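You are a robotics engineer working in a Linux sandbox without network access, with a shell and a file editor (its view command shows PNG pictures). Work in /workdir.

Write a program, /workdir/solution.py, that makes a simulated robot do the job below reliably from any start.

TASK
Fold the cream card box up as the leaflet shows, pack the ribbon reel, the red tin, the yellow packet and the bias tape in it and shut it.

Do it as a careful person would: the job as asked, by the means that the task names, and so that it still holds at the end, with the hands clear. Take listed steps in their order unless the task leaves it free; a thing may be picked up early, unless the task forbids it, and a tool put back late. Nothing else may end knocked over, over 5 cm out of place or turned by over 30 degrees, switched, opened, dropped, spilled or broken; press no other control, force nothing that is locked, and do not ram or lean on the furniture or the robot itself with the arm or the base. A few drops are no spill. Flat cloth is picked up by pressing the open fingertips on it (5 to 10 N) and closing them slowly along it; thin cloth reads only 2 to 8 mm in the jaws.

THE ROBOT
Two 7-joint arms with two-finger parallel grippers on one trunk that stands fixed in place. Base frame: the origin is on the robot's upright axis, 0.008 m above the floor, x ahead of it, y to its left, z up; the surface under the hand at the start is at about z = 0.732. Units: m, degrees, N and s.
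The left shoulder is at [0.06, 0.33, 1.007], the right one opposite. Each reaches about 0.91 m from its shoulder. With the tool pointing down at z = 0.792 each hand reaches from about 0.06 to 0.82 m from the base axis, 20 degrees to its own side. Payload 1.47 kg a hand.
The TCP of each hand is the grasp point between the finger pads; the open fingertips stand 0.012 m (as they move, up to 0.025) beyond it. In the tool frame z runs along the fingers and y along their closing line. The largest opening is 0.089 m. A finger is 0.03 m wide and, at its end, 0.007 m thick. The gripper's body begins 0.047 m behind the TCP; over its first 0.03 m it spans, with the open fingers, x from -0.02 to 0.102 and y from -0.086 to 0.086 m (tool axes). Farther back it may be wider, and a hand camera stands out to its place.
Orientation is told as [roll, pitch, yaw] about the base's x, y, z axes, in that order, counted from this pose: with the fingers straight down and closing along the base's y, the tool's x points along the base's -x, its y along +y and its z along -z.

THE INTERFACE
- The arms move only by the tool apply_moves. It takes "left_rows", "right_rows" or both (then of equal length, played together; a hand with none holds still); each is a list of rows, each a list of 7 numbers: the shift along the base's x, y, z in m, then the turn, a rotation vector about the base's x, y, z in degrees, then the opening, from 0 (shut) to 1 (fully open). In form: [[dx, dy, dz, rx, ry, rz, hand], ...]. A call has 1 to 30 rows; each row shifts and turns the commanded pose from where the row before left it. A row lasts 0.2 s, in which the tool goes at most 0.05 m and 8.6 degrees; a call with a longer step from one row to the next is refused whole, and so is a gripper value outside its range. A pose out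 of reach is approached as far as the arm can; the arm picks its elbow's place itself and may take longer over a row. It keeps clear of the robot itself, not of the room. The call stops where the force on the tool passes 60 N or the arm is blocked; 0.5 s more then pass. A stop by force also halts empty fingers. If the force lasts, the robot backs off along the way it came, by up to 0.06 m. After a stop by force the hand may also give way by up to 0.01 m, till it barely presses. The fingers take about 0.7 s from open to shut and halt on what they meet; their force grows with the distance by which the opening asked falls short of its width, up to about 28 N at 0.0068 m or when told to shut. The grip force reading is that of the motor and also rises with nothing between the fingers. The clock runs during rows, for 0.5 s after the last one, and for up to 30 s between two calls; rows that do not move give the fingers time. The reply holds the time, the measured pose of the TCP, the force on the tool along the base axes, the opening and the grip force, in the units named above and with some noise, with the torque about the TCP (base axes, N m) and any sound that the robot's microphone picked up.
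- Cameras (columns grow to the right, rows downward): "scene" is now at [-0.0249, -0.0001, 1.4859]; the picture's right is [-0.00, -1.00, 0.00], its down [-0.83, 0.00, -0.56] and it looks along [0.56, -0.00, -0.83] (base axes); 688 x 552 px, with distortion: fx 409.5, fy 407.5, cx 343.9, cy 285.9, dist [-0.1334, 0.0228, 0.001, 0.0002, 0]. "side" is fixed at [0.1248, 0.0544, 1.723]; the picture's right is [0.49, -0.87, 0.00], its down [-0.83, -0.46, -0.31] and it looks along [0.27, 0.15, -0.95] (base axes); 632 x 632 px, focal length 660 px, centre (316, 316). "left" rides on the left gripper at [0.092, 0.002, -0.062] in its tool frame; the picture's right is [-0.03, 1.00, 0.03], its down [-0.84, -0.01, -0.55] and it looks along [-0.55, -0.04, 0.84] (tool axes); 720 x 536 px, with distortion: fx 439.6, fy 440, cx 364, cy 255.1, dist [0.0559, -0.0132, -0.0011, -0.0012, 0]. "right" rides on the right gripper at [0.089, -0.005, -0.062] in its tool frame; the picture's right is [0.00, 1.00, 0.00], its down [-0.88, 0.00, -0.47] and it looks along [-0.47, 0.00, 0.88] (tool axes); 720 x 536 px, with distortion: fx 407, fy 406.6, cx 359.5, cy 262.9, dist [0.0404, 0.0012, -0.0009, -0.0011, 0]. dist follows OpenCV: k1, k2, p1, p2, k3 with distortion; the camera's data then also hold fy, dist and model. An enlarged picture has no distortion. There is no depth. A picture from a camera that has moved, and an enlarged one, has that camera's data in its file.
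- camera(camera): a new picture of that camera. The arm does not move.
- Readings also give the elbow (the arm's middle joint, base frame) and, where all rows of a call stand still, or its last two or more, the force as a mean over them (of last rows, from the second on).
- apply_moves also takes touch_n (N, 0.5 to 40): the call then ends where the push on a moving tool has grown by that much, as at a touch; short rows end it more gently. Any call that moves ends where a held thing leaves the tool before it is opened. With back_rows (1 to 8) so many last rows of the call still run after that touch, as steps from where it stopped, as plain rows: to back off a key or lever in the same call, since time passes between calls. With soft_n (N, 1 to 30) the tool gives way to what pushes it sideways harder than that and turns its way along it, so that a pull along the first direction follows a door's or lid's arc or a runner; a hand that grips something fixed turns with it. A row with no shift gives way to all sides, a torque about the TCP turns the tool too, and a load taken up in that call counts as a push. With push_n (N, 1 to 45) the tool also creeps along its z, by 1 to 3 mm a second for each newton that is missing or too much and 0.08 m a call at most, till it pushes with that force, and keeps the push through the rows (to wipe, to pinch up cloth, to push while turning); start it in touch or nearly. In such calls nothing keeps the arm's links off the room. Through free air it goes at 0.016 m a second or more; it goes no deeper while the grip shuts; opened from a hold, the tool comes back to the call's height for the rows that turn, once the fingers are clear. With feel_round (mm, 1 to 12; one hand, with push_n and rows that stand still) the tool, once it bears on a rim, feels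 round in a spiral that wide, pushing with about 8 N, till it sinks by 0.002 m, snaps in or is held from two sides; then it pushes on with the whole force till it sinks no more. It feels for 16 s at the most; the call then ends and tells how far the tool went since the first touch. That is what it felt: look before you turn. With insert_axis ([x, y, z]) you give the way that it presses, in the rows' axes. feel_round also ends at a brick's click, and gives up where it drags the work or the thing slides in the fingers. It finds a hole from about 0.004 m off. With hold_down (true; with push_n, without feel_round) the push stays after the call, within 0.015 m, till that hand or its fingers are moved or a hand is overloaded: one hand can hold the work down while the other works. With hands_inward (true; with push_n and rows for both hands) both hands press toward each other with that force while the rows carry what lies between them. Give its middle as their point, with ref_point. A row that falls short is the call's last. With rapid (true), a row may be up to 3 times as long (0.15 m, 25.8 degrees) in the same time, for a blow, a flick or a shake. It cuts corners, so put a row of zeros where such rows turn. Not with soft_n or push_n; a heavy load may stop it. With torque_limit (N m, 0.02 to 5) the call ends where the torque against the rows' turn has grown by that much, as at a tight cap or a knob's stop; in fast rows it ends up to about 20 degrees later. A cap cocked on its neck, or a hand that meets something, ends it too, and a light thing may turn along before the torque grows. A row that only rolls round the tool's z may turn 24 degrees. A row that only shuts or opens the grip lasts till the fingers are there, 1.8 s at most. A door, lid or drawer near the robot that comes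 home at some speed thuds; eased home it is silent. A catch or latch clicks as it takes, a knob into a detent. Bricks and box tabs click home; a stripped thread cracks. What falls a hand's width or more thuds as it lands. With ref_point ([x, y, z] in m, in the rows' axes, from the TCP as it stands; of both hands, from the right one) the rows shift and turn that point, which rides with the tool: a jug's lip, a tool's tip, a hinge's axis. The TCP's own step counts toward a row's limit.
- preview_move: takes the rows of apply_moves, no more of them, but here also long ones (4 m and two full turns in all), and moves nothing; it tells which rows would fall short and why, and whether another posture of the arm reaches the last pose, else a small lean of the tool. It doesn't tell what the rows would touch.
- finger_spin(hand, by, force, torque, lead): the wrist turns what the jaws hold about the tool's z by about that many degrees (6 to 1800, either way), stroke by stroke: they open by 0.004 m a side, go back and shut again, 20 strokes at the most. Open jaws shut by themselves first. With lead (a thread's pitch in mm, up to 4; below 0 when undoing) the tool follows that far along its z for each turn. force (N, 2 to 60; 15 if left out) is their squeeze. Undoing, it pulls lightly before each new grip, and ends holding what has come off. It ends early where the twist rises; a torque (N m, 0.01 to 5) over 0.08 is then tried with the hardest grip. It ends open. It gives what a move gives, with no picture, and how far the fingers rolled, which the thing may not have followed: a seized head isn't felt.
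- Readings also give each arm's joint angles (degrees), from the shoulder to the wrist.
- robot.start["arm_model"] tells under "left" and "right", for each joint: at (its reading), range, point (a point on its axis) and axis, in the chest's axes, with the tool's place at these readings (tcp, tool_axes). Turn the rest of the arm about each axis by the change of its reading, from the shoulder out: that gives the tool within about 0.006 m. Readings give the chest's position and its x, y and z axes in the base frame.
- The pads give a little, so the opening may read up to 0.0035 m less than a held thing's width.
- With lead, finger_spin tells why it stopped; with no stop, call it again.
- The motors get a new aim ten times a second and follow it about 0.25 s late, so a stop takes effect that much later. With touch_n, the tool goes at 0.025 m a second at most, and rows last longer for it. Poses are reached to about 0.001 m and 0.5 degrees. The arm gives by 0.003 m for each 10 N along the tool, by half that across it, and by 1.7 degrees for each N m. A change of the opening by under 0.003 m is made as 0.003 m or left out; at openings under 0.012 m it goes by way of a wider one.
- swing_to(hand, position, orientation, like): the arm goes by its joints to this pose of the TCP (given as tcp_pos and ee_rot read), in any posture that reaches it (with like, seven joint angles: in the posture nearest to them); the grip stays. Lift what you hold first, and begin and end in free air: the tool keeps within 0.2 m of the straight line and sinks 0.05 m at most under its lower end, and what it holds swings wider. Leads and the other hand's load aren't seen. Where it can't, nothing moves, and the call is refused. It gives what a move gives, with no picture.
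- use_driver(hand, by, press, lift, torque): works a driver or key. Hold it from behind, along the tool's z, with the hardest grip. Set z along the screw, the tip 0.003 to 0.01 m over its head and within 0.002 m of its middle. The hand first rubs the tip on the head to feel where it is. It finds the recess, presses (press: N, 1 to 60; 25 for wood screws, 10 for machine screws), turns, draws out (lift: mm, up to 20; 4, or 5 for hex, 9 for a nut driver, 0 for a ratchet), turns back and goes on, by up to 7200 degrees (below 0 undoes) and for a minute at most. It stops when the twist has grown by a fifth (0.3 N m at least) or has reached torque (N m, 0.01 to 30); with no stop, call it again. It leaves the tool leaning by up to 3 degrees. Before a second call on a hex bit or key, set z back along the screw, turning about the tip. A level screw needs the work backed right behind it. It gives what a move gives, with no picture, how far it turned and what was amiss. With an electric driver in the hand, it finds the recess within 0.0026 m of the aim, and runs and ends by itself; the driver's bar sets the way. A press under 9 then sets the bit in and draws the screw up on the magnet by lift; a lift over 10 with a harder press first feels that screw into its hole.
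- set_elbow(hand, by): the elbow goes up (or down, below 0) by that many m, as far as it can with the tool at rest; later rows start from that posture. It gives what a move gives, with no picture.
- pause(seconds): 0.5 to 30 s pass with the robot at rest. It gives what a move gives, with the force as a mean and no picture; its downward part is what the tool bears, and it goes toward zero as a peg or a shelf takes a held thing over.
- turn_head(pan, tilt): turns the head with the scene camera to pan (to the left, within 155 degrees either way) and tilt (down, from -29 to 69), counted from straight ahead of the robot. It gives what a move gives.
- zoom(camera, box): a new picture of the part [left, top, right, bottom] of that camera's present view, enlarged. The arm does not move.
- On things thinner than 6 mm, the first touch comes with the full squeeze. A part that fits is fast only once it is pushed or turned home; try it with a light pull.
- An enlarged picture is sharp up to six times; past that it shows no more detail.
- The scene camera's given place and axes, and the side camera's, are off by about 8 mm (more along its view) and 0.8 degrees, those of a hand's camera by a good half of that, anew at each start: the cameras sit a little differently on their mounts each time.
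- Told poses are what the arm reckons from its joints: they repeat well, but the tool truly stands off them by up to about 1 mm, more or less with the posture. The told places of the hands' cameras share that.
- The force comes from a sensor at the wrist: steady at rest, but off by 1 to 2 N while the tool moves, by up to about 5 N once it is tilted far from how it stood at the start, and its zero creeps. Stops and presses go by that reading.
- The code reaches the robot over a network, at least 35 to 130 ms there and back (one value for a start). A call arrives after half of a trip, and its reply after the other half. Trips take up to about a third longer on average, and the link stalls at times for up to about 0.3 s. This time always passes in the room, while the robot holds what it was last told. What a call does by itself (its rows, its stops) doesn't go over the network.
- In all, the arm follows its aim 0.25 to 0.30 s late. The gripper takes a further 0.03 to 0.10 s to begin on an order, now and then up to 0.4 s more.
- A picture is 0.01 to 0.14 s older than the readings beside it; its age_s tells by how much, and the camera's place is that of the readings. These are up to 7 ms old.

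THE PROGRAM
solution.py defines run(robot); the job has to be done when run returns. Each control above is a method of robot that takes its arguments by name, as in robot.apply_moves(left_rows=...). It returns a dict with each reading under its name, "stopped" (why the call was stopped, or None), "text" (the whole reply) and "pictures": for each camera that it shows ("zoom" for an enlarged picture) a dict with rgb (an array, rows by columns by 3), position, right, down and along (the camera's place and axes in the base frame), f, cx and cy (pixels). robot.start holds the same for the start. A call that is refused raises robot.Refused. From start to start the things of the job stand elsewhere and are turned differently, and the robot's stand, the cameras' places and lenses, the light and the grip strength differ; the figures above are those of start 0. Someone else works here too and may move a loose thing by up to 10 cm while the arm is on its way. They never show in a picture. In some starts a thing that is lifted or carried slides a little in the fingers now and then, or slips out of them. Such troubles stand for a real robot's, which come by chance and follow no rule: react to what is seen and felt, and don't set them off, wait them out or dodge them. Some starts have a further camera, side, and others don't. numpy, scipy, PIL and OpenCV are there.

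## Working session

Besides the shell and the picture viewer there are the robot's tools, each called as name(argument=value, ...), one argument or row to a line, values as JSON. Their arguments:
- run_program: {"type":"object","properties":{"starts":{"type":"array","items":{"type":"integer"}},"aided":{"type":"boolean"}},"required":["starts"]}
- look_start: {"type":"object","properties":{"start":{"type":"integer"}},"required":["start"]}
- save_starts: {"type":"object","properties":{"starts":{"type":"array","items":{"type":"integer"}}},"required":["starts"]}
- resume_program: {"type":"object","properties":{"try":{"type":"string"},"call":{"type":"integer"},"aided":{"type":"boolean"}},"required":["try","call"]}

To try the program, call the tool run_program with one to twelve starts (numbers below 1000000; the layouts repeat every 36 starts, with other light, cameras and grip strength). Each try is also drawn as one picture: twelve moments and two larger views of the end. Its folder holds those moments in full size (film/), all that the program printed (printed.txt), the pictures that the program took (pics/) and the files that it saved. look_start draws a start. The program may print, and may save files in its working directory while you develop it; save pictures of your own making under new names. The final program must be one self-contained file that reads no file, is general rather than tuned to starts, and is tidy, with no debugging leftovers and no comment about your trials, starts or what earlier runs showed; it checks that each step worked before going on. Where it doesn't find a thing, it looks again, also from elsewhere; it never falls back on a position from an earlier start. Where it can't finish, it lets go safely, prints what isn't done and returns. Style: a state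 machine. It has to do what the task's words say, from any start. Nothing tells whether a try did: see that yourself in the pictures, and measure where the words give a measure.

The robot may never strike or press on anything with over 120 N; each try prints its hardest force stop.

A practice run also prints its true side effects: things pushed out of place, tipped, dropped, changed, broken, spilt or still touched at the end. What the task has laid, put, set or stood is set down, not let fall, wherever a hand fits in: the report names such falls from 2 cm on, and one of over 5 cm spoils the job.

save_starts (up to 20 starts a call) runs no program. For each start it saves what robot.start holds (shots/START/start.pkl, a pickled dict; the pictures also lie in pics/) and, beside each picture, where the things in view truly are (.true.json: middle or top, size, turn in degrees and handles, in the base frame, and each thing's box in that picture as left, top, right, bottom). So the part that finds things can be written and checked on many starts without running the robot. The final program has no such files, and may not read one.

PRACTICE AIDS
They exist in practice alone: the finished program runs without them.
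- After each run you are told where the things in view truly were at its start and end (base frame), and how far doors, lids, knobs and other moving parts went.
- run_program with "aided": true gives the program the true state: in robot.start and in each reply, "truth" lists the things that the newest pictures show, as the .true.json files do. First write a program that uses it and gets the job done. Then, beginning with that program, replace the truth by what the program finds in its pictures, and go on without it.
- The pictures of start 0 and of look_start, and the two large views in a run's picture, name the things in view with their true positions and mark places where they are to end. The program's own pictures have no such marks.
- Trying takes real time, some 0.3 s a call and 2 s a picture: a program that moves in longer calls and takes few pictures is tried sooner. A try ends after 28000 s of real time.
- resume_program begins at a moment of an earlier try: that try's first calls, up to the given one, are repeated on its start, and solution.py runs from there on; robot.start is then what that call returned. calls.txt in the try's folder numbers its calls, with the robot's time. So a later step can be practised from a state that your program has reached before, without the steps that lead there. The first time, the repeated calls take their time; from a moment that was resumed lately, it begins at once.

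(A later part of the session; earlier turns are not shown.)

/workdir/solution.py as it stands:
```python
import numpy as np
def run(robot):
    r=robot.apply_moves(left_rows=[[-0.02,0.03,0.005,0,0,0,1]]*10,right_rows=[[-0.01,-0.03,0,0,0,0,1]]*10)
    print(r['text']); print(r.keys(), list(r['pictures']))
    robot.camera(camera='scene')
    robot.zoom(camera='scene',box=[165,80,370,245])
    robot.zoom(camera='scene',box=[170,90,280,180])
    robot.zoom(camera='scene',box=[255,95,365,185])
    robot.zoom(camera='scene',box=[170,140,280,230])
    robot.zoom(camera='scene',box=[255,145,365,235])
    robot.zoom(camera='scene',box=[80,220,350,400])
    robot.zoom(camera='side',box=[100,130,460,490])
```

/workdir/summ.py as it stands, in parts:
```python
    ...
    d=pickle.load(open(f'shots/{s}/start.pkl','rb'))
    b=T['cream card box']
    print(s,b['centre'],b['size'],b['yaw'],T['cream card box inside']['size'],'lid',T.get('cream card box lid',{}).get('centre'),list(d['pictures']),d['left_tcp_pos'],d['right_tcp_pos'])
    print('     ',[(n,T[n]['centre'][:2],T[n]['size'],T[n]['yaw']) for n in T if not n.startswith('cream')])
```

View /workdir/m.png

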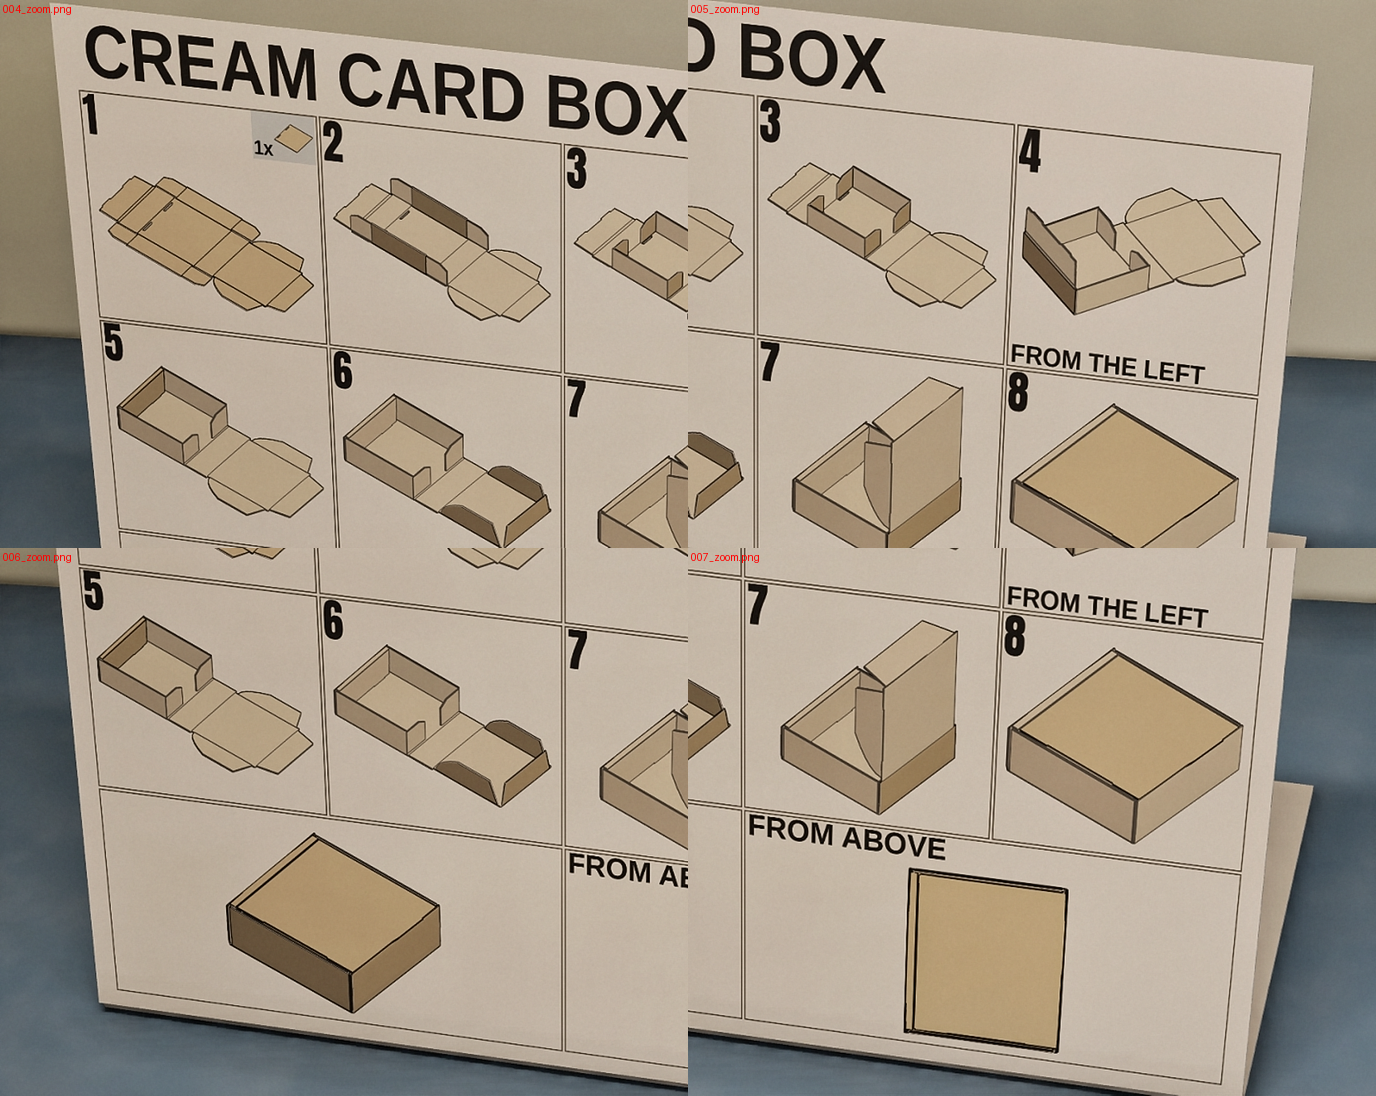

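View /workdir/m2.png

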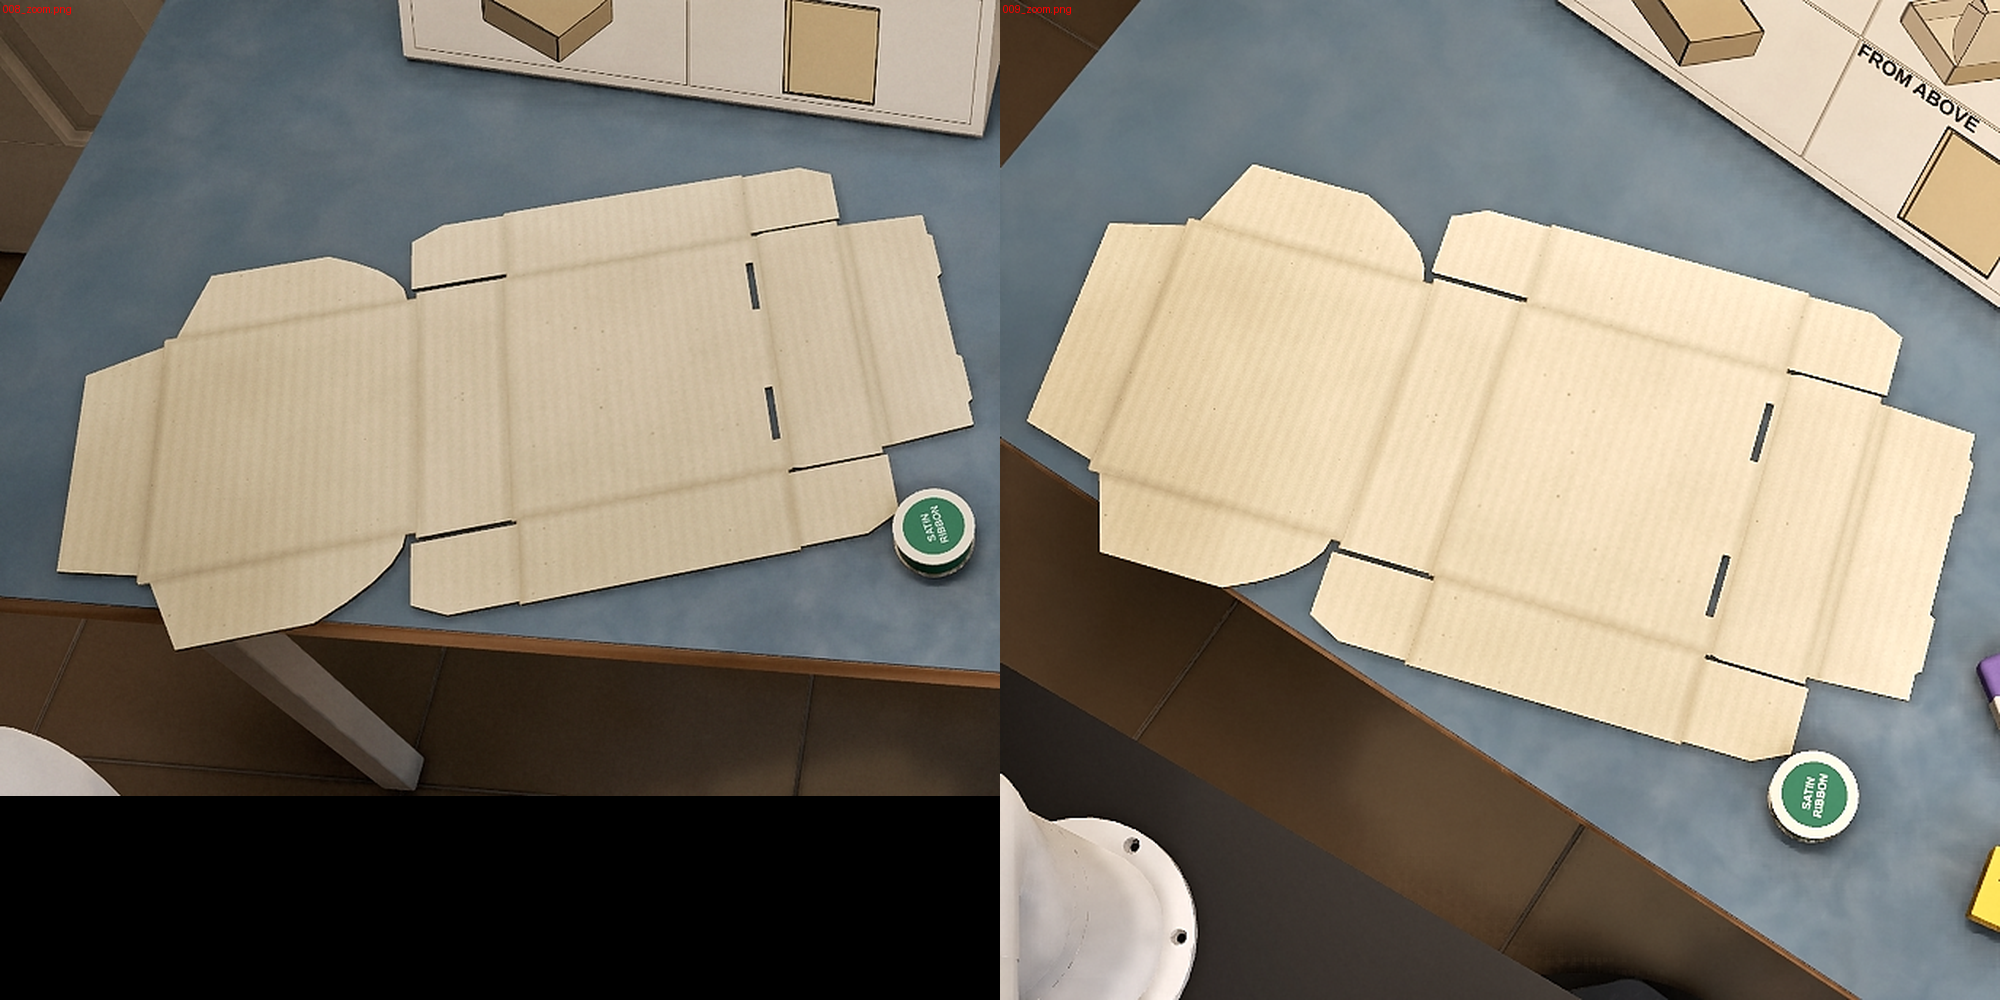

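```bash
cd /workdir; mkdir -p dev; cat > dev/lib0.py <<'E'
import numpy as np, cv2, pickle
from scipy.spatial.transform import Rotation as Rot
np.set_printoptions(precision=4,suppress=True,linewidth=200)
R0=np.diag([-1.,1,-1])
def rv(v): return Rot.from_rotvec(np.radians(v)).as_matrix()
def Rz(a): return rv([0,0,a])
def Rx(a): return rv([a,0,0])
def Ry(a): return rv([0,a,0])
def unit(v): v=np.array(v,float); return v/np.linalg.norm(v)
def frame(z,x):
    z=unit(z); x=np.array(x,float); x=unit(x-z*(x@z)); return np.c_[x,np.cross(z,x),z]
class Bot:
    def __init__(s,robot):
        s.r=robot; s.last=robot.start; s.cmd={}; s.T={}
        for h in('left','right'): s.sync(h); 
        s.g={h:min(1,s.last[h+'_width']/0.0889) for h in('left','right')}
        s.note(robot.start)
    def note(s,r):
        s.last=r
        for t in r.get('truth',[]) if isinstance(r.get('truth',[]),list) else r['truth']['things']: s.T[t['name'].replace('cream card box','box').replace('box ','')]=t
        return r
    def pose(s,h):
        return np.array(s.last[h+'_tcp_pos'],float),Rot.from_euler('xyz',s.last[h+'_ee_rot'],degrees=True).as_matrix()@R0
    def sync(s,h): s.cmd[h]=s.pose(h)
    def F(s,h): return np.array(s.last[h+'_force'])
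    def rows(s,h,wps,step=0.04,turn=8):
        p,R=s.cmd[h]; g=s.g[h]; out=[]
        for w in wps:
            p2=p if w[0] is None else np.array(w[0],float); R2=R if len(w)<2 or w[1] is None else w[1]; g2=g if len(w)<3 or w[2] is None else w[2]
            d=p2-p; t=Rot.from_matrix(R2@R.T).as_rotvec(degrees=True)
            n=int(max(1,np.ceil(np.linalg.norm(d)/step-1e-6),np.ceil(np.linalg.norm(t)/turn-1e-6)))
            out+=[[*map(float,d/n),*map(float,t/n),float(g2)]]*n
            p,R,g=p2,R2,g2
        return out,(p,R),g
    def go(s,left=None,right=None,step=0.04,turn=8,**kw):
        P={h:s.rows(h,w,step,turn) for h,w in(('left',left),('right',right)) if w}
        n=max(len(v[0]) for v in P.values())
        for h,v in P.items(): v[0].extend([[0,0,0,0,0,0,v[2]]]*(n-len(v[0])))
        for i in range(0,n,30):
            r=s.note(s.r.apply_moves(**{h+'_rows':v[0][i:i+30] for h,v in P.items()},**kw))
            if r['stopped']: break
        for h,v in P.items():
            s.cmd[h]=v[1]; s.g[h]=v[2]
            if r['stopped'] or 'push_n' in kw or 'soft_n' in kw: s.sync(h)
        if r['stopped']: print('  STOP',r['stopped'])
        for l in r['text'].split('\n'):
            if l.split(':')[0] not in KNOWN and not l.startswith(('left_','right_','left joints','right joints')): print('  TEXT',l[:300])
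        return r
    def show(s,tag,h,*names):
        p,R=s.pose(h)
        print(tag,'t',s.last['time_s'],h,p,'err',(p-s.cmd[h][0])*1000,'F',s.F(h),'w',s.last[h+'_width'],{n:s.T[n].get('now',s.T[n].get('centre')) for n in names if n in s.T})
    def cam(s,c): return s.note(s.r.camera(camera=c))['pictures'][c]
    def zoom(s,c,pic,P,rad):
        x,y=proj(pic,np.array([P]))[0]; h,w=pic['rgb'].shape[:2]
        k=rad*pic['f']/((np.array(P)-pic['position'])@pic['along'])
        return s.note(s.r.zoom(camera=c,box=[int(max(0,x-k*w/h)),int(max(0,y-k)),int(min(w,x+k*w/h)),int(min(h,y+k))]))['pictures']['zoom']
KNOWN={'time_s','chest position','chest axes','head pan, tilt','truth'}
def proj(pic,P):
    Q=(np.asarray(P,float)-pic['position'])@np.array([pic['right'],pic['down'],pic['along']]).T
    x,y=Q[...,0]/Q[...,2],Q[...,1]/Q[...,2]
    if pic.get('dist') is not None:
        k1,k2,p1,p2,k3=pic['dist']; r=x*x+y*y; k=1+k1*r+k2*r*r+k3*r**3
        x,y=x*k+2*p1*x*y+p2*(r+2*x*x),y*k+p1*(r+2*y*y)+2*p2*x*y
    return np.stack([pic['f']*x+pic['cx'],pic.get('fy',pic['f'])*y+pic['cy']],-1)
E
cat > dev/e1.py <<'E'
def run(robot):
    b=Bot(robot); sc=robot.start['pictures']['scene']
    print(type(robot.start['truth']), str(robot.start['truth'])[:300])
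    b.go(left=[([0.4,0.45,1.05],Rz(30)@R0)])
    print(b.last['left_joint angles'], len(b.last['truth']))
    P=np.array([0.40,-0.05,1.05]); d=unit(P-sc['position'])
    R=frame([0,1,0]-d*d[1],d)
    print(robot.preview_move(right_rows=[[*(P-b.cmd['right'][0]),*Rot.from_matrix(R@b.cmd['right'][1].T).as_rotvec(degrees=True),1]])['text'])
    dn=np.cross(d,[0,-1,0])
    R=frame(dn,-d)
    print(R)
    R=frame([0,1,0]-d*d[1],-d)
    for g in (1,0):
        b.go(right=[(P,R,g)]*4); b.show('a','right'); print(b.last['right_joint angles'],b.last['right_ee_rot'])
        pic=b.zoom('scene',sc,P-R[:,2]*0.04,0.09); pickle.dump((pic,b.pose('right')),open(f'f{g}.pkl','wb'))
    pic=b.zoom('scene',sc,P-R[:,2]*0.12,0.18); pickle.dump((pic,b.pose('right')),open(f'f2.pkl','wb'))
    R=R@Rz(-90)
    b.go(right=[(P,R,0)]); b.show('a','right'); print(b.last['right_joint angles'],b.last['right_ee_rot'])
    pic=b.zoom('scene',sc,P-R[:,2]*0.04+R[:,0]*0.03,0.09); pickle.dump((pic,b.pose('right')),open(f'f3.pkl','wb'))
    pic=b.zoom('scene',sc,P-R[:,2]*0.12,0.18); pickle.dump((pic,b.pose('right')),open(f'f4.pkl','wb'))
    b.go(right=[(P,R,0.5)]*4); b.show('a','right');
    b.cam('scene')
E
cat dev/lib0.py dev/e1.py > solution.py
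```

```text
(no output)
```

run_program(
  starts=[0],
  aided=true,
)

```text
start 0: the program crashed; ended at 6 s after 4 calls; force stops 0; side effects: none; picture: runs/004_start0/film.png
truly, at the start (base frame, m): cream card box middle [0.425, 0.212, 0.734], turned 13.0 degrees; ribbon reel middle [0.315, 0.028, 0.741], turned 18.0 degrees; cream card box inside top [0.425, 0.214, 0.735], turned 13.0 degrees; red tin middle [0.535, -0.102, 0.741], turned 76.0 degrees; yellow packet middle [0.322, -0.1, 0.741], turned 95.0 degrees; bias tape middle [0.414, -0.05, 0.741], turned 48.0 degrees; cream card box back wall middle [0.401, 0.318, 0.734], turned to -0.0 degrees (shut 90.0, open 0.0); cream card box right back ear middle [0.512, 0.342, 0.734], turned to 0.0 degrees (shut 90.0, open 0.0); cream card box right side middle [0.536, 0.237, 0.734], turned to -0.0 degrees (shut 90.0, open 0.0); cream card box inner wall middle [0.462, 0.049, 0.734], turned to -0.0 degrees (shut 90.0, open 0.0); cream card box lid middle [0.378, 0.418, 0.734], turned to 0.0 degrees (shut 90.0, open 0.0); cream card box left back ear middle [0.291, 0.292, 0.734], turned to 0.0 degrees (shut 90.0, open 0.0); cream card box right lid wing middle [0.478, 0.444, 0.734], turned to 0.0 degrees (shut 90.0, open 0.0); cream card box left side middle [0.315, 0.187, 0.734], turned to -0.0 degrees (shut 90.0, open 0.0); cream card box wall top middle [0.456, 0.077, 0.734], turned to -0.0 degrees (shut 90.0, open 0.0); cream card box front wall middle [0.449, 0.107, 0.734], turned to -0.0 degrees (shut 90.0, open 0.0)
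truly, at the end (base frame, m): cream card box middle [0.425, 0.212, 0.734], turned 13.0 degrees; ribbon reel middle [0.315, 0.028, 0.741], turned 18.0 degrees; cream card box inside top [0.425, 0.214, 0.735], turned 13.0 degrees; red tin middle [0.535, -0.102, 0.741], turned 76.0 degrees; yellow packet middle [0.322, -0.1, 0.741], turned 95.0 degrees; bias tape middle [0.414, -0.05, 0.741], turned 48.0 degrees; cream card box lid middle [0.378, 0.418, 0.734], turned to 0.0 degrees (shut 90.0, open 0.0); cream card box lid flap middle [0.357, 0.514, 0.734], turned to 0.0 degrees (shut 90.0, open 0.0); cream card box right lid wing middle [0.478, 0.444, 0.734], turned to 0.0 degrees (shut 90.0, open 0.0); cream card box inner wall middle [0.462, 0.049, 0.734], turned to -0.0 degrees (shut 90.0, open 0.0); cream card box back wall middle [0.401, 0.318, 0.734], turned to -0.0 degrees (shut 90.0, open 0.0); cream card box left lid wing middle [0.278, 0.399, 0.734], turned to 0.0 degrees (shut 90.0, open 0.0); cream card box wall top middle [0.456, 0.077, 0.734], turned to -0.0 degrees (shut 90.0, open 0.0); cream card box left front ear middle [0.339, 0.082, 0.734], turned to -0.0 degrees (shut 90.0, open 0.0); cream card box right back ear middle [0.512, 0.342, 0.734], turned to 0.0 degrees (shut 90.0, open 0.0); cream card box front wall middle [0.449, 0.107, 0.734], turned to -0.0 degrees (shut 90.0, open 0.0)
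truly, parts that move: cream card box back wall turns from 90 (shut) to 0 (open) degrees: -0 at the start, -0 to -0 on the way, -0 at the end; cream card box right back ear turns from 90 (shut) to 0 (open) degrees: 0 at the start, 0 to 0 on the way, 0 at the end; cream card box right side turns from 90 (shut) to 0 (open) degrees: -0 at the start, -0 to -0 on the way, -0 at the end; cream card box inner wall turns from 90 (shut) to 0 (open) degrees: -0 at the start, -0 to -0 on the way, -0 at the end; cream card box lid turns from 90 (shut) to 0 (open) degrees: 0 at the start, 0 to 0 on the way, 0 at the end; cream card box left back ear turns from 90 (shut) to 0 (open) degrees: 0 at the start, 0 to 0 on the way, 0 at the end; cream card box right lid wing turns from 90 (shut) to 0 (open) degrees: 0 at the start, 0 to 0 on the way, 0 at the end; cream card box left side turns from 90 (shut) to 0 (open) degrees: -0 at the start, -0 to -0 on the way, -0 at the end
<class 'list'> [{'name': 'cream card box', 'centre': [0.425, 0.212, 0.734], 'size': [0.173, 0.163, 0.003], 'yaw': 13.0, 'tilt': 0, 'foot_top_z': [0.732, 0.735]}, {'name': 'ribbon reel', 'centre': [0.315, 0.028, 0.741], 'size': [0.046, 0.046, 0.018], 'yaw': 18.0, 'tilt': 0, 'foot_top_z': [0.732, 0.751]}, {'name': '
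[51.6, -44.3, -50.1, 123.8, -32.6, 88.4, -138.0] 16
every row is in reach
[[-0.6957  0.057  -0.7161]
 [ 0.0817  0.9967 -0.    ]
 [ 0.7137 -0.0585 -0.698 ]]
a t 5.8 right [ 0.4002 -0.0505  1.05  ] err [ 0.2 -0.5  0. ] F [-1.  0.  0.] w 0.0889 {}
[88.2, -48.7, -67.2, 150.1, 73.4, 35.5, -175.1] [85.1, 45.6, -6.8]
Traceback (most recent call last):
  File "solution.py", line 79, in run
    pic=b.zoom('scene',sc,P-R[:,2]*0.04,0.09); pickle.dump((pic,b.pose('right')),open(f'f{g}.pkl','wb'))
                                                                ~~~~~~^^^^^^^^^
  File "solution.py", line 23, in pose
    return np.array(s.last[h+'_tcp_pos'],float),Rot.from_euler('xyz',s.last[h+'_ee_rot'],degrees=True).as_matrix()@R0
                    ~~~~~~^^^^^^^^^^^^^^
KeyError: 'right_tcp_pos'
```

```bash
cd /workdir; sed -i 's/        s.last=r$/        s.last={**s.last,**r}/' dev/lib0.py; cat dev/lib0.py dev/e1.py > solution.py
```

```text
(no output)
```

run_program(
  starts=[0],
  aided=true,
)

```text
start 0: the program ran to its end; ended at 14 s after 12 calls; force stops 0; side effects: none; picture: runs/005_start0/film.png
truly, at the start (base frame, m): cream card box middle [0.425, 0.212, 0.734], turned 13.0 degrees; ribbon reel middle [0.315, 0.028, 0.741], turned 18.0 degrees; cream card box inside top [0.425, 0.214, 0.735], turned 13.0 degrees; red tin middle [0.535, -0.102, 0.741], turned 76.0 degrees; yellow packet middle [0.322, -0.1, 0.741], turned 95.0 degrees; bias tape middle [0.414, -0.05, 0.741], turned 48.0 degrees; cream card box back wall middle [0.401, 0.318, 0.734], turned to -0.0 degrees (shut 90.0, open 0.0); cream card box right back ear middle [0.512, 0.342, 0.734], turned to 0.0 degrees (shut 90.0, open 0.0); cream card box right side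 middle [0.536, 0.237, 0.734], turned to -0.0 degrees (shut 90.0, open 0.0); cream card box inner wall middle [0.462, 0.049, 0.734], turned to -0.0 degrees (shut 90.0, open 0.0); cream card box lid middle [0.378, 0.418, 0.734], turned to 0.0 degrees (shut 90.0, open 0.0); cream card box left back ear middle [0.291, 0.292, 0.734], turned to 0.0 degrees (shut 90.0, open 0.0); cream card box right lid wing middle [0.478, 0.444, 0.734], turned to 0.0 degrees (shut 90.0, open 0.0); cream card box left side middle [0.315, 0.187, 0.734], turned to -0.0 degrees (shut 90.0, open 0.0); cream card box wall top middle [0.456, 0.077, 0.734], turned to -0.0 degrees (shut 90.0, open 0.0); cream card box front wall middle [0.449, 0.107, 0.734], turned to -0.0 degrees (shut 90.0, open 0.0)
truly, at the end (base frame, m): cream card box middle [0.425, 0.212, 0.734], turned 13.0 degrees; ribbon reel middle [0.315, 0.028, 0.741], turned 18.0 degrees; cream card box inside top [0.425, 0.214, 0.735], turned 13.0 degrees; red tin middle [0.535, -0.102, 0.741], turned 76.0 degrees; yellow packet middle [0.322, -0.1, 0.741], turned 95.0 degrees; bias tape middle [0.414, -0.05, 0.741], turned 48.0 degrees; cream card box lid middle [0.378, 0.418, 0.734], turned to 0.0 degrees (shut 90.0, open 0.0); cream card box lid flap middle [0.357, 0.514, 0.734], turned to 0.0 degrees (shut 90.0, open 0.0); cream card box right lid wing middle [0.478, 0.444, 0.734], turned to 0.0 degrees (shut 90.0, open 0.0); cream card box inner wall middle [0.462, 0.049, 0.734], turned to -0.0 degrees (shut 90.0, open 0.0); cream card box left lid wing middle [0.278, 0.399, 0.734], turned to 0.0 degrees (shut 90.0, open 0.0); cream card box back wall middle [0.401, 0.318, 0.734], turned to -0.0 degrees (shut 90.0, open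 0.0); cream card box wall top middle [0.456, 0.077, 0.734], turned to -0.0 degrees (shut 90.0, open 0.0); cream card box left front ear middle [0.339, 0.082, 0.734], turned to -0.0 degrees (shut 90.0, open 0.0); cream card box right back ear middle [0.512, 0.342, 0.734], turned to 0.0 degrees (shut 90.0, open 0.0); cream card box front wall middle [0.449, 0.107, 0.734], turned to -0.0 degrees (shut 90.0, open 0.0)
truly, parts that move: cream card box back wall turns from 90 (shut) to 0 (open) degrees: -0 at the start, -0 to -0 on the way, -0 at the end; cream card box right back ear turns from 90 (shut) to 0 (open) degrees: 0 at the start, 0 to 0 on the way, 0 at the end; cream card box right side turns from 90 (shut) to 0 (open) degrees: -0 at the start, -0 to -0 on the way, -0 at the end; cream card box inner wall turns from 90 (shut) to 0 (open) degrees: -0 at the start, -0 to -0 on the way, -0 at the end; cream card box lid turns from 90 (shut) to 0 (open) degrees: 0 at the start, 0 to 0 on the way, 0 at the end; cream card box left back ear turns from 90 (shut) to 0 (open) degrees: 0 at the start, 0 to 0 on the way, 0 at the end; cream card box right lid wing turns from 90 (shut) to 0 (open) degrees: 0 at the start, 0 to 0 on the way, 0 at the end; cream card box left side turns from 90 (shut) to 0 (open) degrees: -0 at the start, -0 to -0 on the way, -0 at the end
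<class 'list'> [{'name': 'cream card box', 'centre': [0.425, 0.212, 0.734], 'size': [0.173, 0.163, 0.003], 'yaw': 13.0, 'tilt': 0, 'foot_top_z': [0.732, 0.735]}, {'name': 'ribbon reel', 'centre': [0.315, 0.028, 0.741], 'size': [0.046, 0.046, 0.018], 'yaw': 18.0, 'tilt': 0, 'foot_top_z': [0.732, 0.751]}, {'name': '
[51.6, -44.5, -50.0, 123.9, -32.6, 88.5, -138.0] 16
every row is in reach
[[-0.6957  0.057  -0.7161]
 [ 0.0817  0.9967 -0.    ]
 [ 0.7137 -0.0585 -0.698 ]]
a t 5.8 right [ 0.4002 -0.0501  1.0499] err [ 0.2 -0.1 -0.1] F [-0.9  0.1 -0.1] w 0.0889 {}
[88.4, -48.9, -67.4, 150.2, 73.5, 35.4, -175.5] [85.4, 45.5, -6.5]
a t 8.0 right [ 0.4004 -0.0502  1.05  ] err [ 0.4 -0.2  0. ] F [-0.9  0.   0.1] w 0.0 {}
[88.4, -48.8, -67.3, 150.1, 73.5, 35.4, -175.5] [85.4, 45.5, -6.6]
a t 11.3 right [ 0.4004 -0.0504  1.0498] err [ 0.4 -0.4 -0.2] F [-0.8  0.   0.1] w 0.0 {}
[101.8, -102.0, -88.8, 152.8, -52.6, 19.4, -175.6] [85.2, -44.5, 0.3]
a t 13.5 right [ 0.4005 -0.0505  1.05  ] err [ 0.5 -0.5  0. ] F [-0.8  0.1  0. ] w 0.0441 {}
```

```bash
cd /workdir; ls runs/005_start0; cat > dev/fing.py <<'E'
import sys; sys.path.insert(0,'dev')
from lib0 import *
def ortho(f,ax,a0,a1,z0,z1,s,off=0,grid=10):
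    pic,(p,R)=pickle.load(open(f'runs/005_start0/{f}.pkl','rb'))
    A,Z=np.meshgrid(np.arange(a0,a1,1/s),np.arange(z0,z1,1/s))
    P=p+(A[...,None]*R[:,ax]+Z[...,None]*R[:,2]+off*R[:,1-ax])/1000
    m=proj(pic,P).astype(np.float32)
    im=cv2.remap(pic['rgb'],m[...,0],m[...,1],cv2.INTER_CUBIC)
    im=(255*(im/255.)**0.55).astype(np.uint8)[...,::-1].copy()
    o=im.copy()
    for a in range(a0,a1,grid): cv2.line(o,(int((a-a0)*s),0),(int((a-a0)*s),9999),(0,0,255),1); cv2.putText(im,str(a),(int((a-a0)*s),10),0,.35,(0,0,255))
    for a in range(z0,z1,grid): cv2.line(o,(0,int((a-z0)*s)),(9999,int((a-z0)*s)),(0,0,255),1); cv2.putText(im,str(a),(0,int((a-z0)*s)),0,.35,(0,0,255))
    return cv2.addWeighted(im,.75,o,.25,0)
a=ortho('f0',1,-80,80,-90,40,5,15); b=ortho('f1',1,-90,90,-90,40,5,15)
c=ortho('f3',0,-60,120,-90,40,5); d=ortho('f2',1,-100,100,-280,45,2,0,20); e=ortho('f4',0,-80,120,-280,45,2,0,20)
cv2.imwrite('m.png',np.vstack([np.hstack([a,b]),np.hstack([c,d,e])]))
E
python3 dev/fing.py
```

```text
calls.txt
f0.pkl
f1.pkl
f2.pkl
f3.pkl
f4.pkl
film
film.png
pics
printed.txt
solution.py
```

View /workdir/m.png

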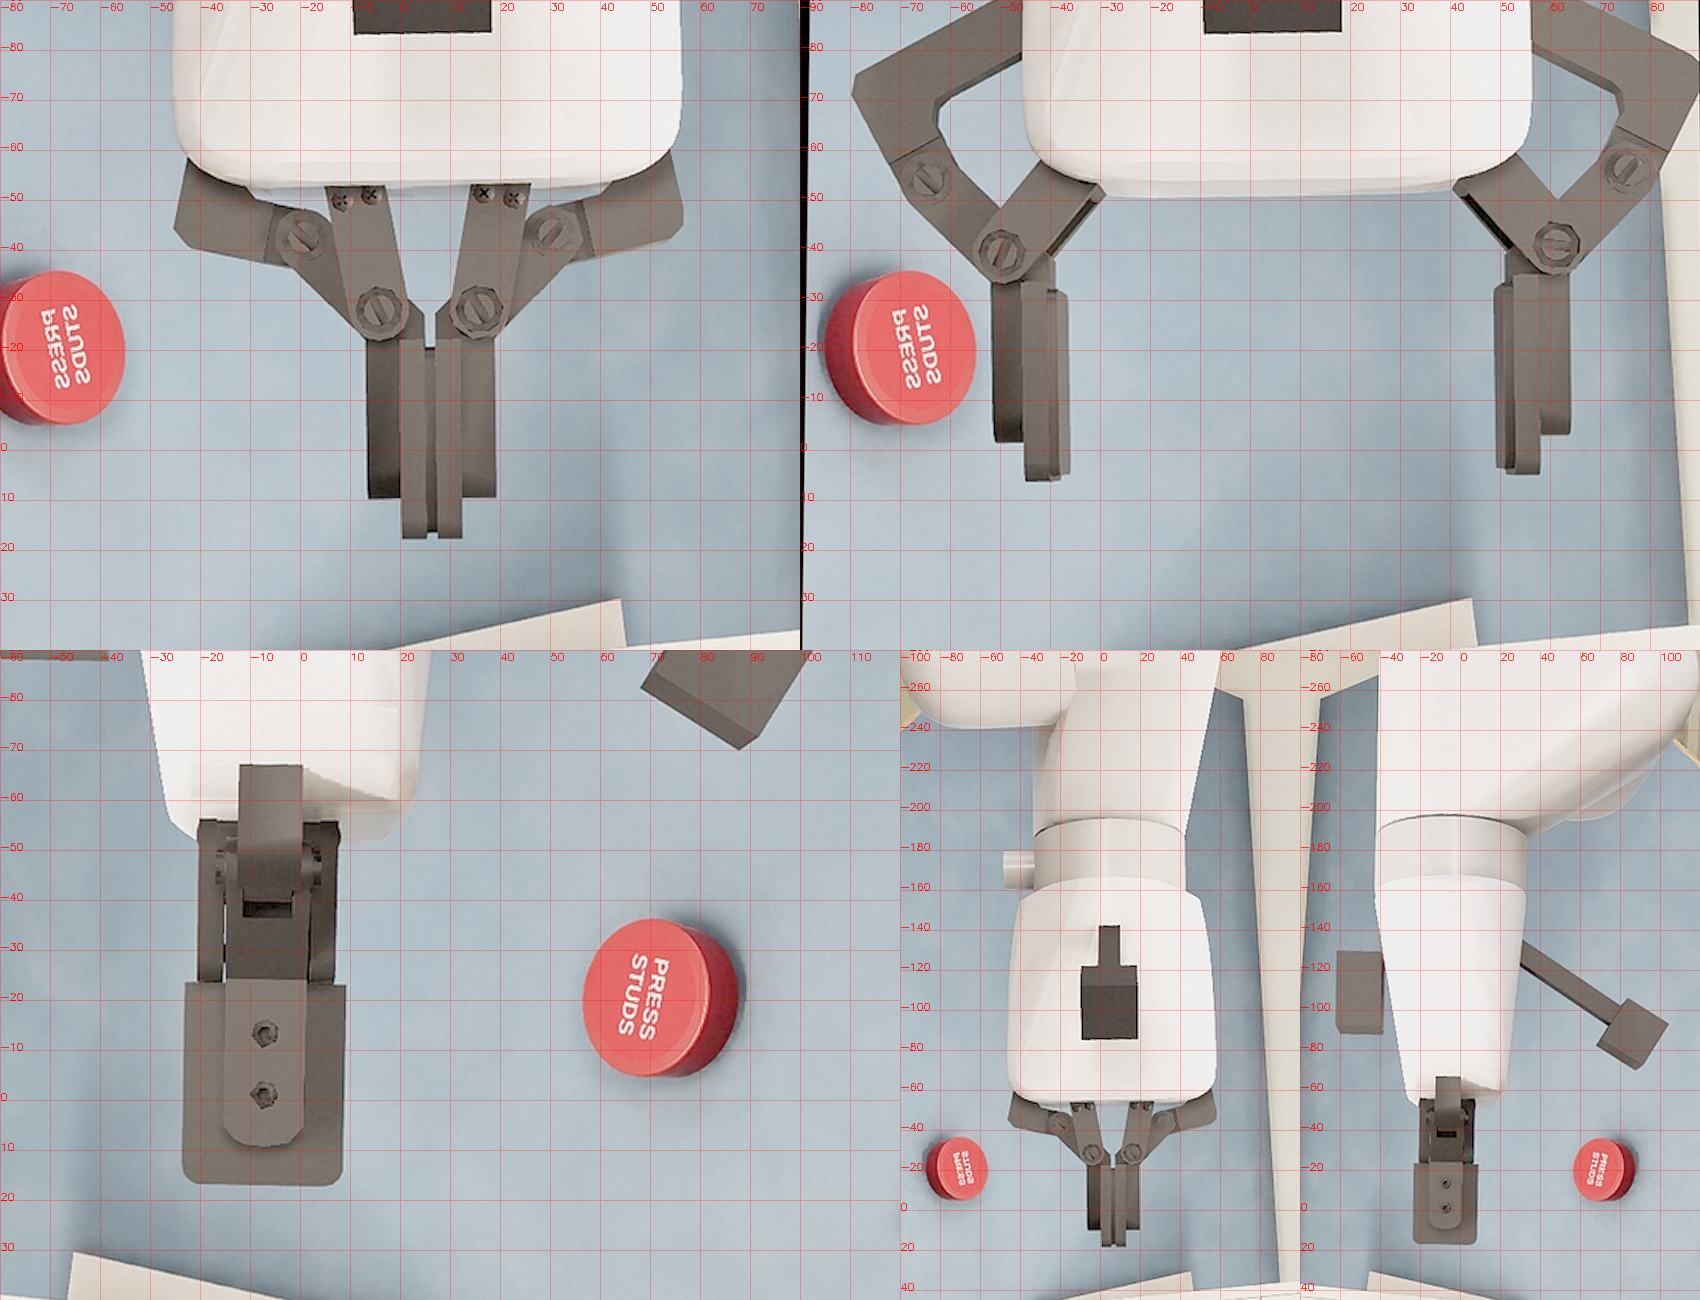

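```bash
cd /workdir; cat > dev/geo.py <<'E'
import json,glob,numpy as np
np.set_printoptions(precision=1,suppress=True)
A={}
for s in range(40):
    T={}
    for f in glob.glob(f'shots/{s}/pics/*.true.json'):
        for t in json.load(open(f))['things']: T[t['name']]=t
    b=T['cream card box']; c=np.array(b['centre']); a=np.radians(b['yaw']); R=np.array([[np.cos(a),np.sin(a),0],[-np.sin(a),np.cos(a),0],[0,0,1]])
    for n,t in T.items():
        if 'pivot' in t:
            A.setdefault(n,[]).append(np.r_[R@(t['pivot']-c),R@(t['centre']-c),R@(np.array(t['handles'][0])-c) if 'handles' in t else [0,0,0]]*1000)
for n,v in A.items(): print(n[15:].ljust(18),len(v),np.mean(v,0))
E
python3 dev/geo.py
cat > dev/e2.py <<'E'
import sys
def run(robot):
    sys.stdout=open('log.txt','w',buffering=1)
    b=Bot(robot); sc=robot.start['pictures']['scene']
    c=np.array(b.T['box']['centre']); B=Rz(b.T['box']['yaw']); c[2]=0.732
    W=lambda u,v,w: c+B@np.array([u,v,w])/1000
    RL=B@Rz(-90)@R0; RR=B@Rz(90)@R0
    b.go(left=[(W(-20,200,200),RL,0)],right=[(W(150,-30,200),RR,0)])
    print(b.last['left_joint angles'],b.last['right_joint angles'])
    b.go(right=[(W(150,-30,35),RR,0)])
    b.go(right=[(W(150,-30,15),)],step=0.001,touch_n=3); b.show('touch','right')
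    for i in range(2): b.go(right=[(None,)]*3); b.show('still','right')
    for i in range(6):
        b.go(right=[(b.cmd['right'][0]+[0,0,-0.0005],)]+[(None,)]*3); b.show('down','right')
    for i in range(2): b.go(right=[(None,)]*3); b.show('still','right')
    for i in range(10):
        b.go(right=[(b.cmd['right'][0]+[0,0,0.0005],)]+[(None,)]*3); b.show('up','right')
    b.go(left=[(W(-20,50,35),)])
    b.go(left=[(W(-20,50,15),)],step=0.001,touch_n=3); b.show('touch','left')
    b.go(left=[(None,)]*5,push_n=12,hold_down=True); b.show('hold','left')
    b.go(right=[(W(150,-30,25.5),)]); b.show('r','right'); b.show('hold','left')
    for u in np.arange(149,140,-1):
        b.go(right=[(W(u,-30,25.5),)]+[(None,)]*2); b.show('in %g'%u,'right','right side','box')
        if np.linalg.norm(b.F('right')[:2])>3: break
    b.cam('left'); b.cam('right')
    L=u-6-87
    for a in (3,6,10,15,20,30,40):
        t=np.radians(a)
        b.go(right=[(W(87+6+L*np.cos(t),-30,25.5+L*np.sin(t)),)]+[(None,)]*2,step=0.002); b.show('arc %g'%a,'right','right side','box')
    b.cam('left'); b.cam('right')
E
cat dev/lib0.py dev/e2.py > solution.py
```

```text
back wall          40 [  0.   81.6   0.   -0.1 108.2   0.    0.    0.    0. ]
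right back ear     25 [113.8  78.2   0.  113.2 107.7   0.  108.8 130.2   0. ]
right side         38 [ 86.5  -0.    0.  113.2   0.1   0.    0.    0.    0. ]
inner wall         34 [   0.  -141.4    0.     0.1 -167.6    0.     0.  -185.8    0. ]
lid                21 [ -0.1 134.5   0.    0.1 211.1   0.    0.    0.    0. ]
left back ear      37 [-113.8   78.1    0.  -113.1  107.4    0.  -102.7  130.2    0. ]
right lid wing     6 [ 82.4 211.1   0.  102.8 214.4   0.  119.6 227.1   0. ]
left side          38 [ -86.5   -0.     0.  -113.1   -0.     0.     0.     0.     0. ]
wall top           38 [   0.  -134.7    0.     0.1 -138.1    0.     0.     0.     0. ]
front wall         39 [  -0.   -81.5    0.     0.1 -108.3    0.     0.     0.     0. ]
right front ear    27 [ 113.8  -78.     0.   113.1 -107.5    0.   108.8 -130.1    0. ]
left lid wing      18 [ -82.   211.2    0.  -102.6  214.6    0.  -119.2  227.     0. ]
left front ear     32 [-113.7  -78.3    0.  -113.  -107.6    0.  -102.4 -130.3    0. ]
lid flap           1 [  3.  286.9   0.    2.7 309.8   0.    2.7 324.3   0. ]
```

run_program(
  starts=[0],
  aided=true,
)

```text
start 0: the program ran to its end; ended at 71 s after 47 calls; force stops 0; side effects: notions box is still touched; picture: runs/006_start0/film.png
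truly, at the start (base frame, m): cream card box middle [0.425, 0.212, 0.734], turned 13.0 degrees; ribbon reel middle [0.315, 0.028, 0.741], turned 18.0 degrees; cream card box inside top [0.425, 0.214, 0.735], turned 13.0 degrees; red tin middle [0.535, -0.102, 0.741], turned 76.0 degrees; yellow packet middle [0.322, -0.1, 0.741], turned 95.0 degrees; bias tape middle [0.414, -0.05, 0.741], turned 48.0 degrees; cream card box back wall middle [0.401, 0.318, 0.734], turned to -0.0 degrees (shut 90.0, open 0.0); cream card box right back ear middle [0.512, 0.342, 0.734], turned to 0.0 degrees (shut 90.0, open 0.0); cream card box right side middle [0.536, 0.237, 0.734], turned to -0.0 degrees (shut 90.0, open 0.0); cream card box inner wall middle [0.462, 0.049, 0.734], turned to -0.0 degrees (shut 90.0, open 0.0); cream card box lid middle [0.378, 0.418, 0.734], turned to 0.0 degrees (shut 90.0, open 0.0); cream card box left back ear middle [0.291, 0.292, 0.734], turned to 0.0 degrees (shut 90.0, open 0.0); cream card box right lid wing middle [0.478, 0.444, 0.734], turned to 0.0 degrees (shut 90.0, open 0.0); cream card box left side middle [0.315, 0.187, 0.734], turned to -0.0 degrees (shut 90.0, open 0.0); cream card box wall top middle [0.456, 0.077, 0.734], turned to -0.0 degrees (shut 90.0, open 0.0); cream card box front wall middle [0.449, 0.107, 0.734], turned to -0.0 degrees (shut 90.0, open 0.0)
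truly, at the end (base frame, m): cream card box middle [0.426, 0.212, 0.734], turned 13.0 degrees; ribbon reel middle [0.315, 0.028, 0.741], turned 18.0 degrees; cream card box inside top [0.426, 0.213, 0.735], turned 13.0 degrees; red tin middle [0.535, -0.102, 0.741], turned 76.0 degrees; yellow packet middle [0.322, -0.1, 0.741], turned 95.0 degrees; bias tape middle [0.414, -0.05, 0.741], turned 48.0 degrees; cream card box back wall middle [0.402, 0.317, 0.734], turned to 0.0 degrees (shut 90.0, open 0.0); cream card box wall top middle [0.457, 0.077, 0.734], turned to -0.0 degrees (shut 90.0, open 0.0); cream card box inner wall middle [0.463, 0.048, 0.734], turned to -0.0 degrees (shut 90.0, open 0.0); cream card box front wall middle [0.45, 0.106, 0.734], turned to -0.0 degrees (shut 90.0, open 0.0); cream card box right front ear middle [0.56, 0.132, 0.734], turned to 0.0 degrees (shut 90.0, open 0.0); cream card box left side middle [0.316, 0.187, 0.734], turned to 0.0 degrees (shut 90.0, open 0.0); cream card box right side middle [0.536, 0.237, 0.734], turned to 0.0 degrees (shut 90.0, open 0.0); cream card box left back ear middle [0.292, 0.292, 0.734], turned to 0.0 degrees (shut 90.0, open 0.0); cream card box right back ear middle [0.513, 0.341, 0.734], turned to 0.0 degrees (shut 90.0, open 0.0); cream card box left front ear middle [0.34, 0.082, 0.734], turned to -0.0 degrees (shut 90.0, open 0.0)
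truly, parts that move: cream card box back wall turns from 90 (shut) to 0 (open) degrees: -0 at the start, -0 to -0 on the way, 0 at the end; cream card box right back ear turns from 90 (shut) to 0 (open) degrees: 0 at the start, 0 to 0 on the way, 0 at the end; cream card box right side turns from 90 (shut) to 0 (open) degrees: -0 at the start, -0 to -0 on the way, 0 at the end; cream card box inner wall turns from 90 (shut) to 0 (open) degrees: -0 at the start, -0 to -0 on the way, -0 at the end; cream card box lid turns from 90 (shut) to 0 (open) degrees: 0 at the start, 0 to 0 on the way, 0 at the end; cream card box left back ear turns from 90 (shut) to 0 (open) degrees: 0 at the start, 0 to 0 on the way, 0 at the end; cream card box right lid wing turns from 90 (shut) to 0 (open) degrees: 0 at the start, 0 to 0 on the way, 0 at the end; cream card box left side turns from 90 (shut) to 0 (open) degrees: -0 at the start, -0 to -0 on the way, 0 at the end
```

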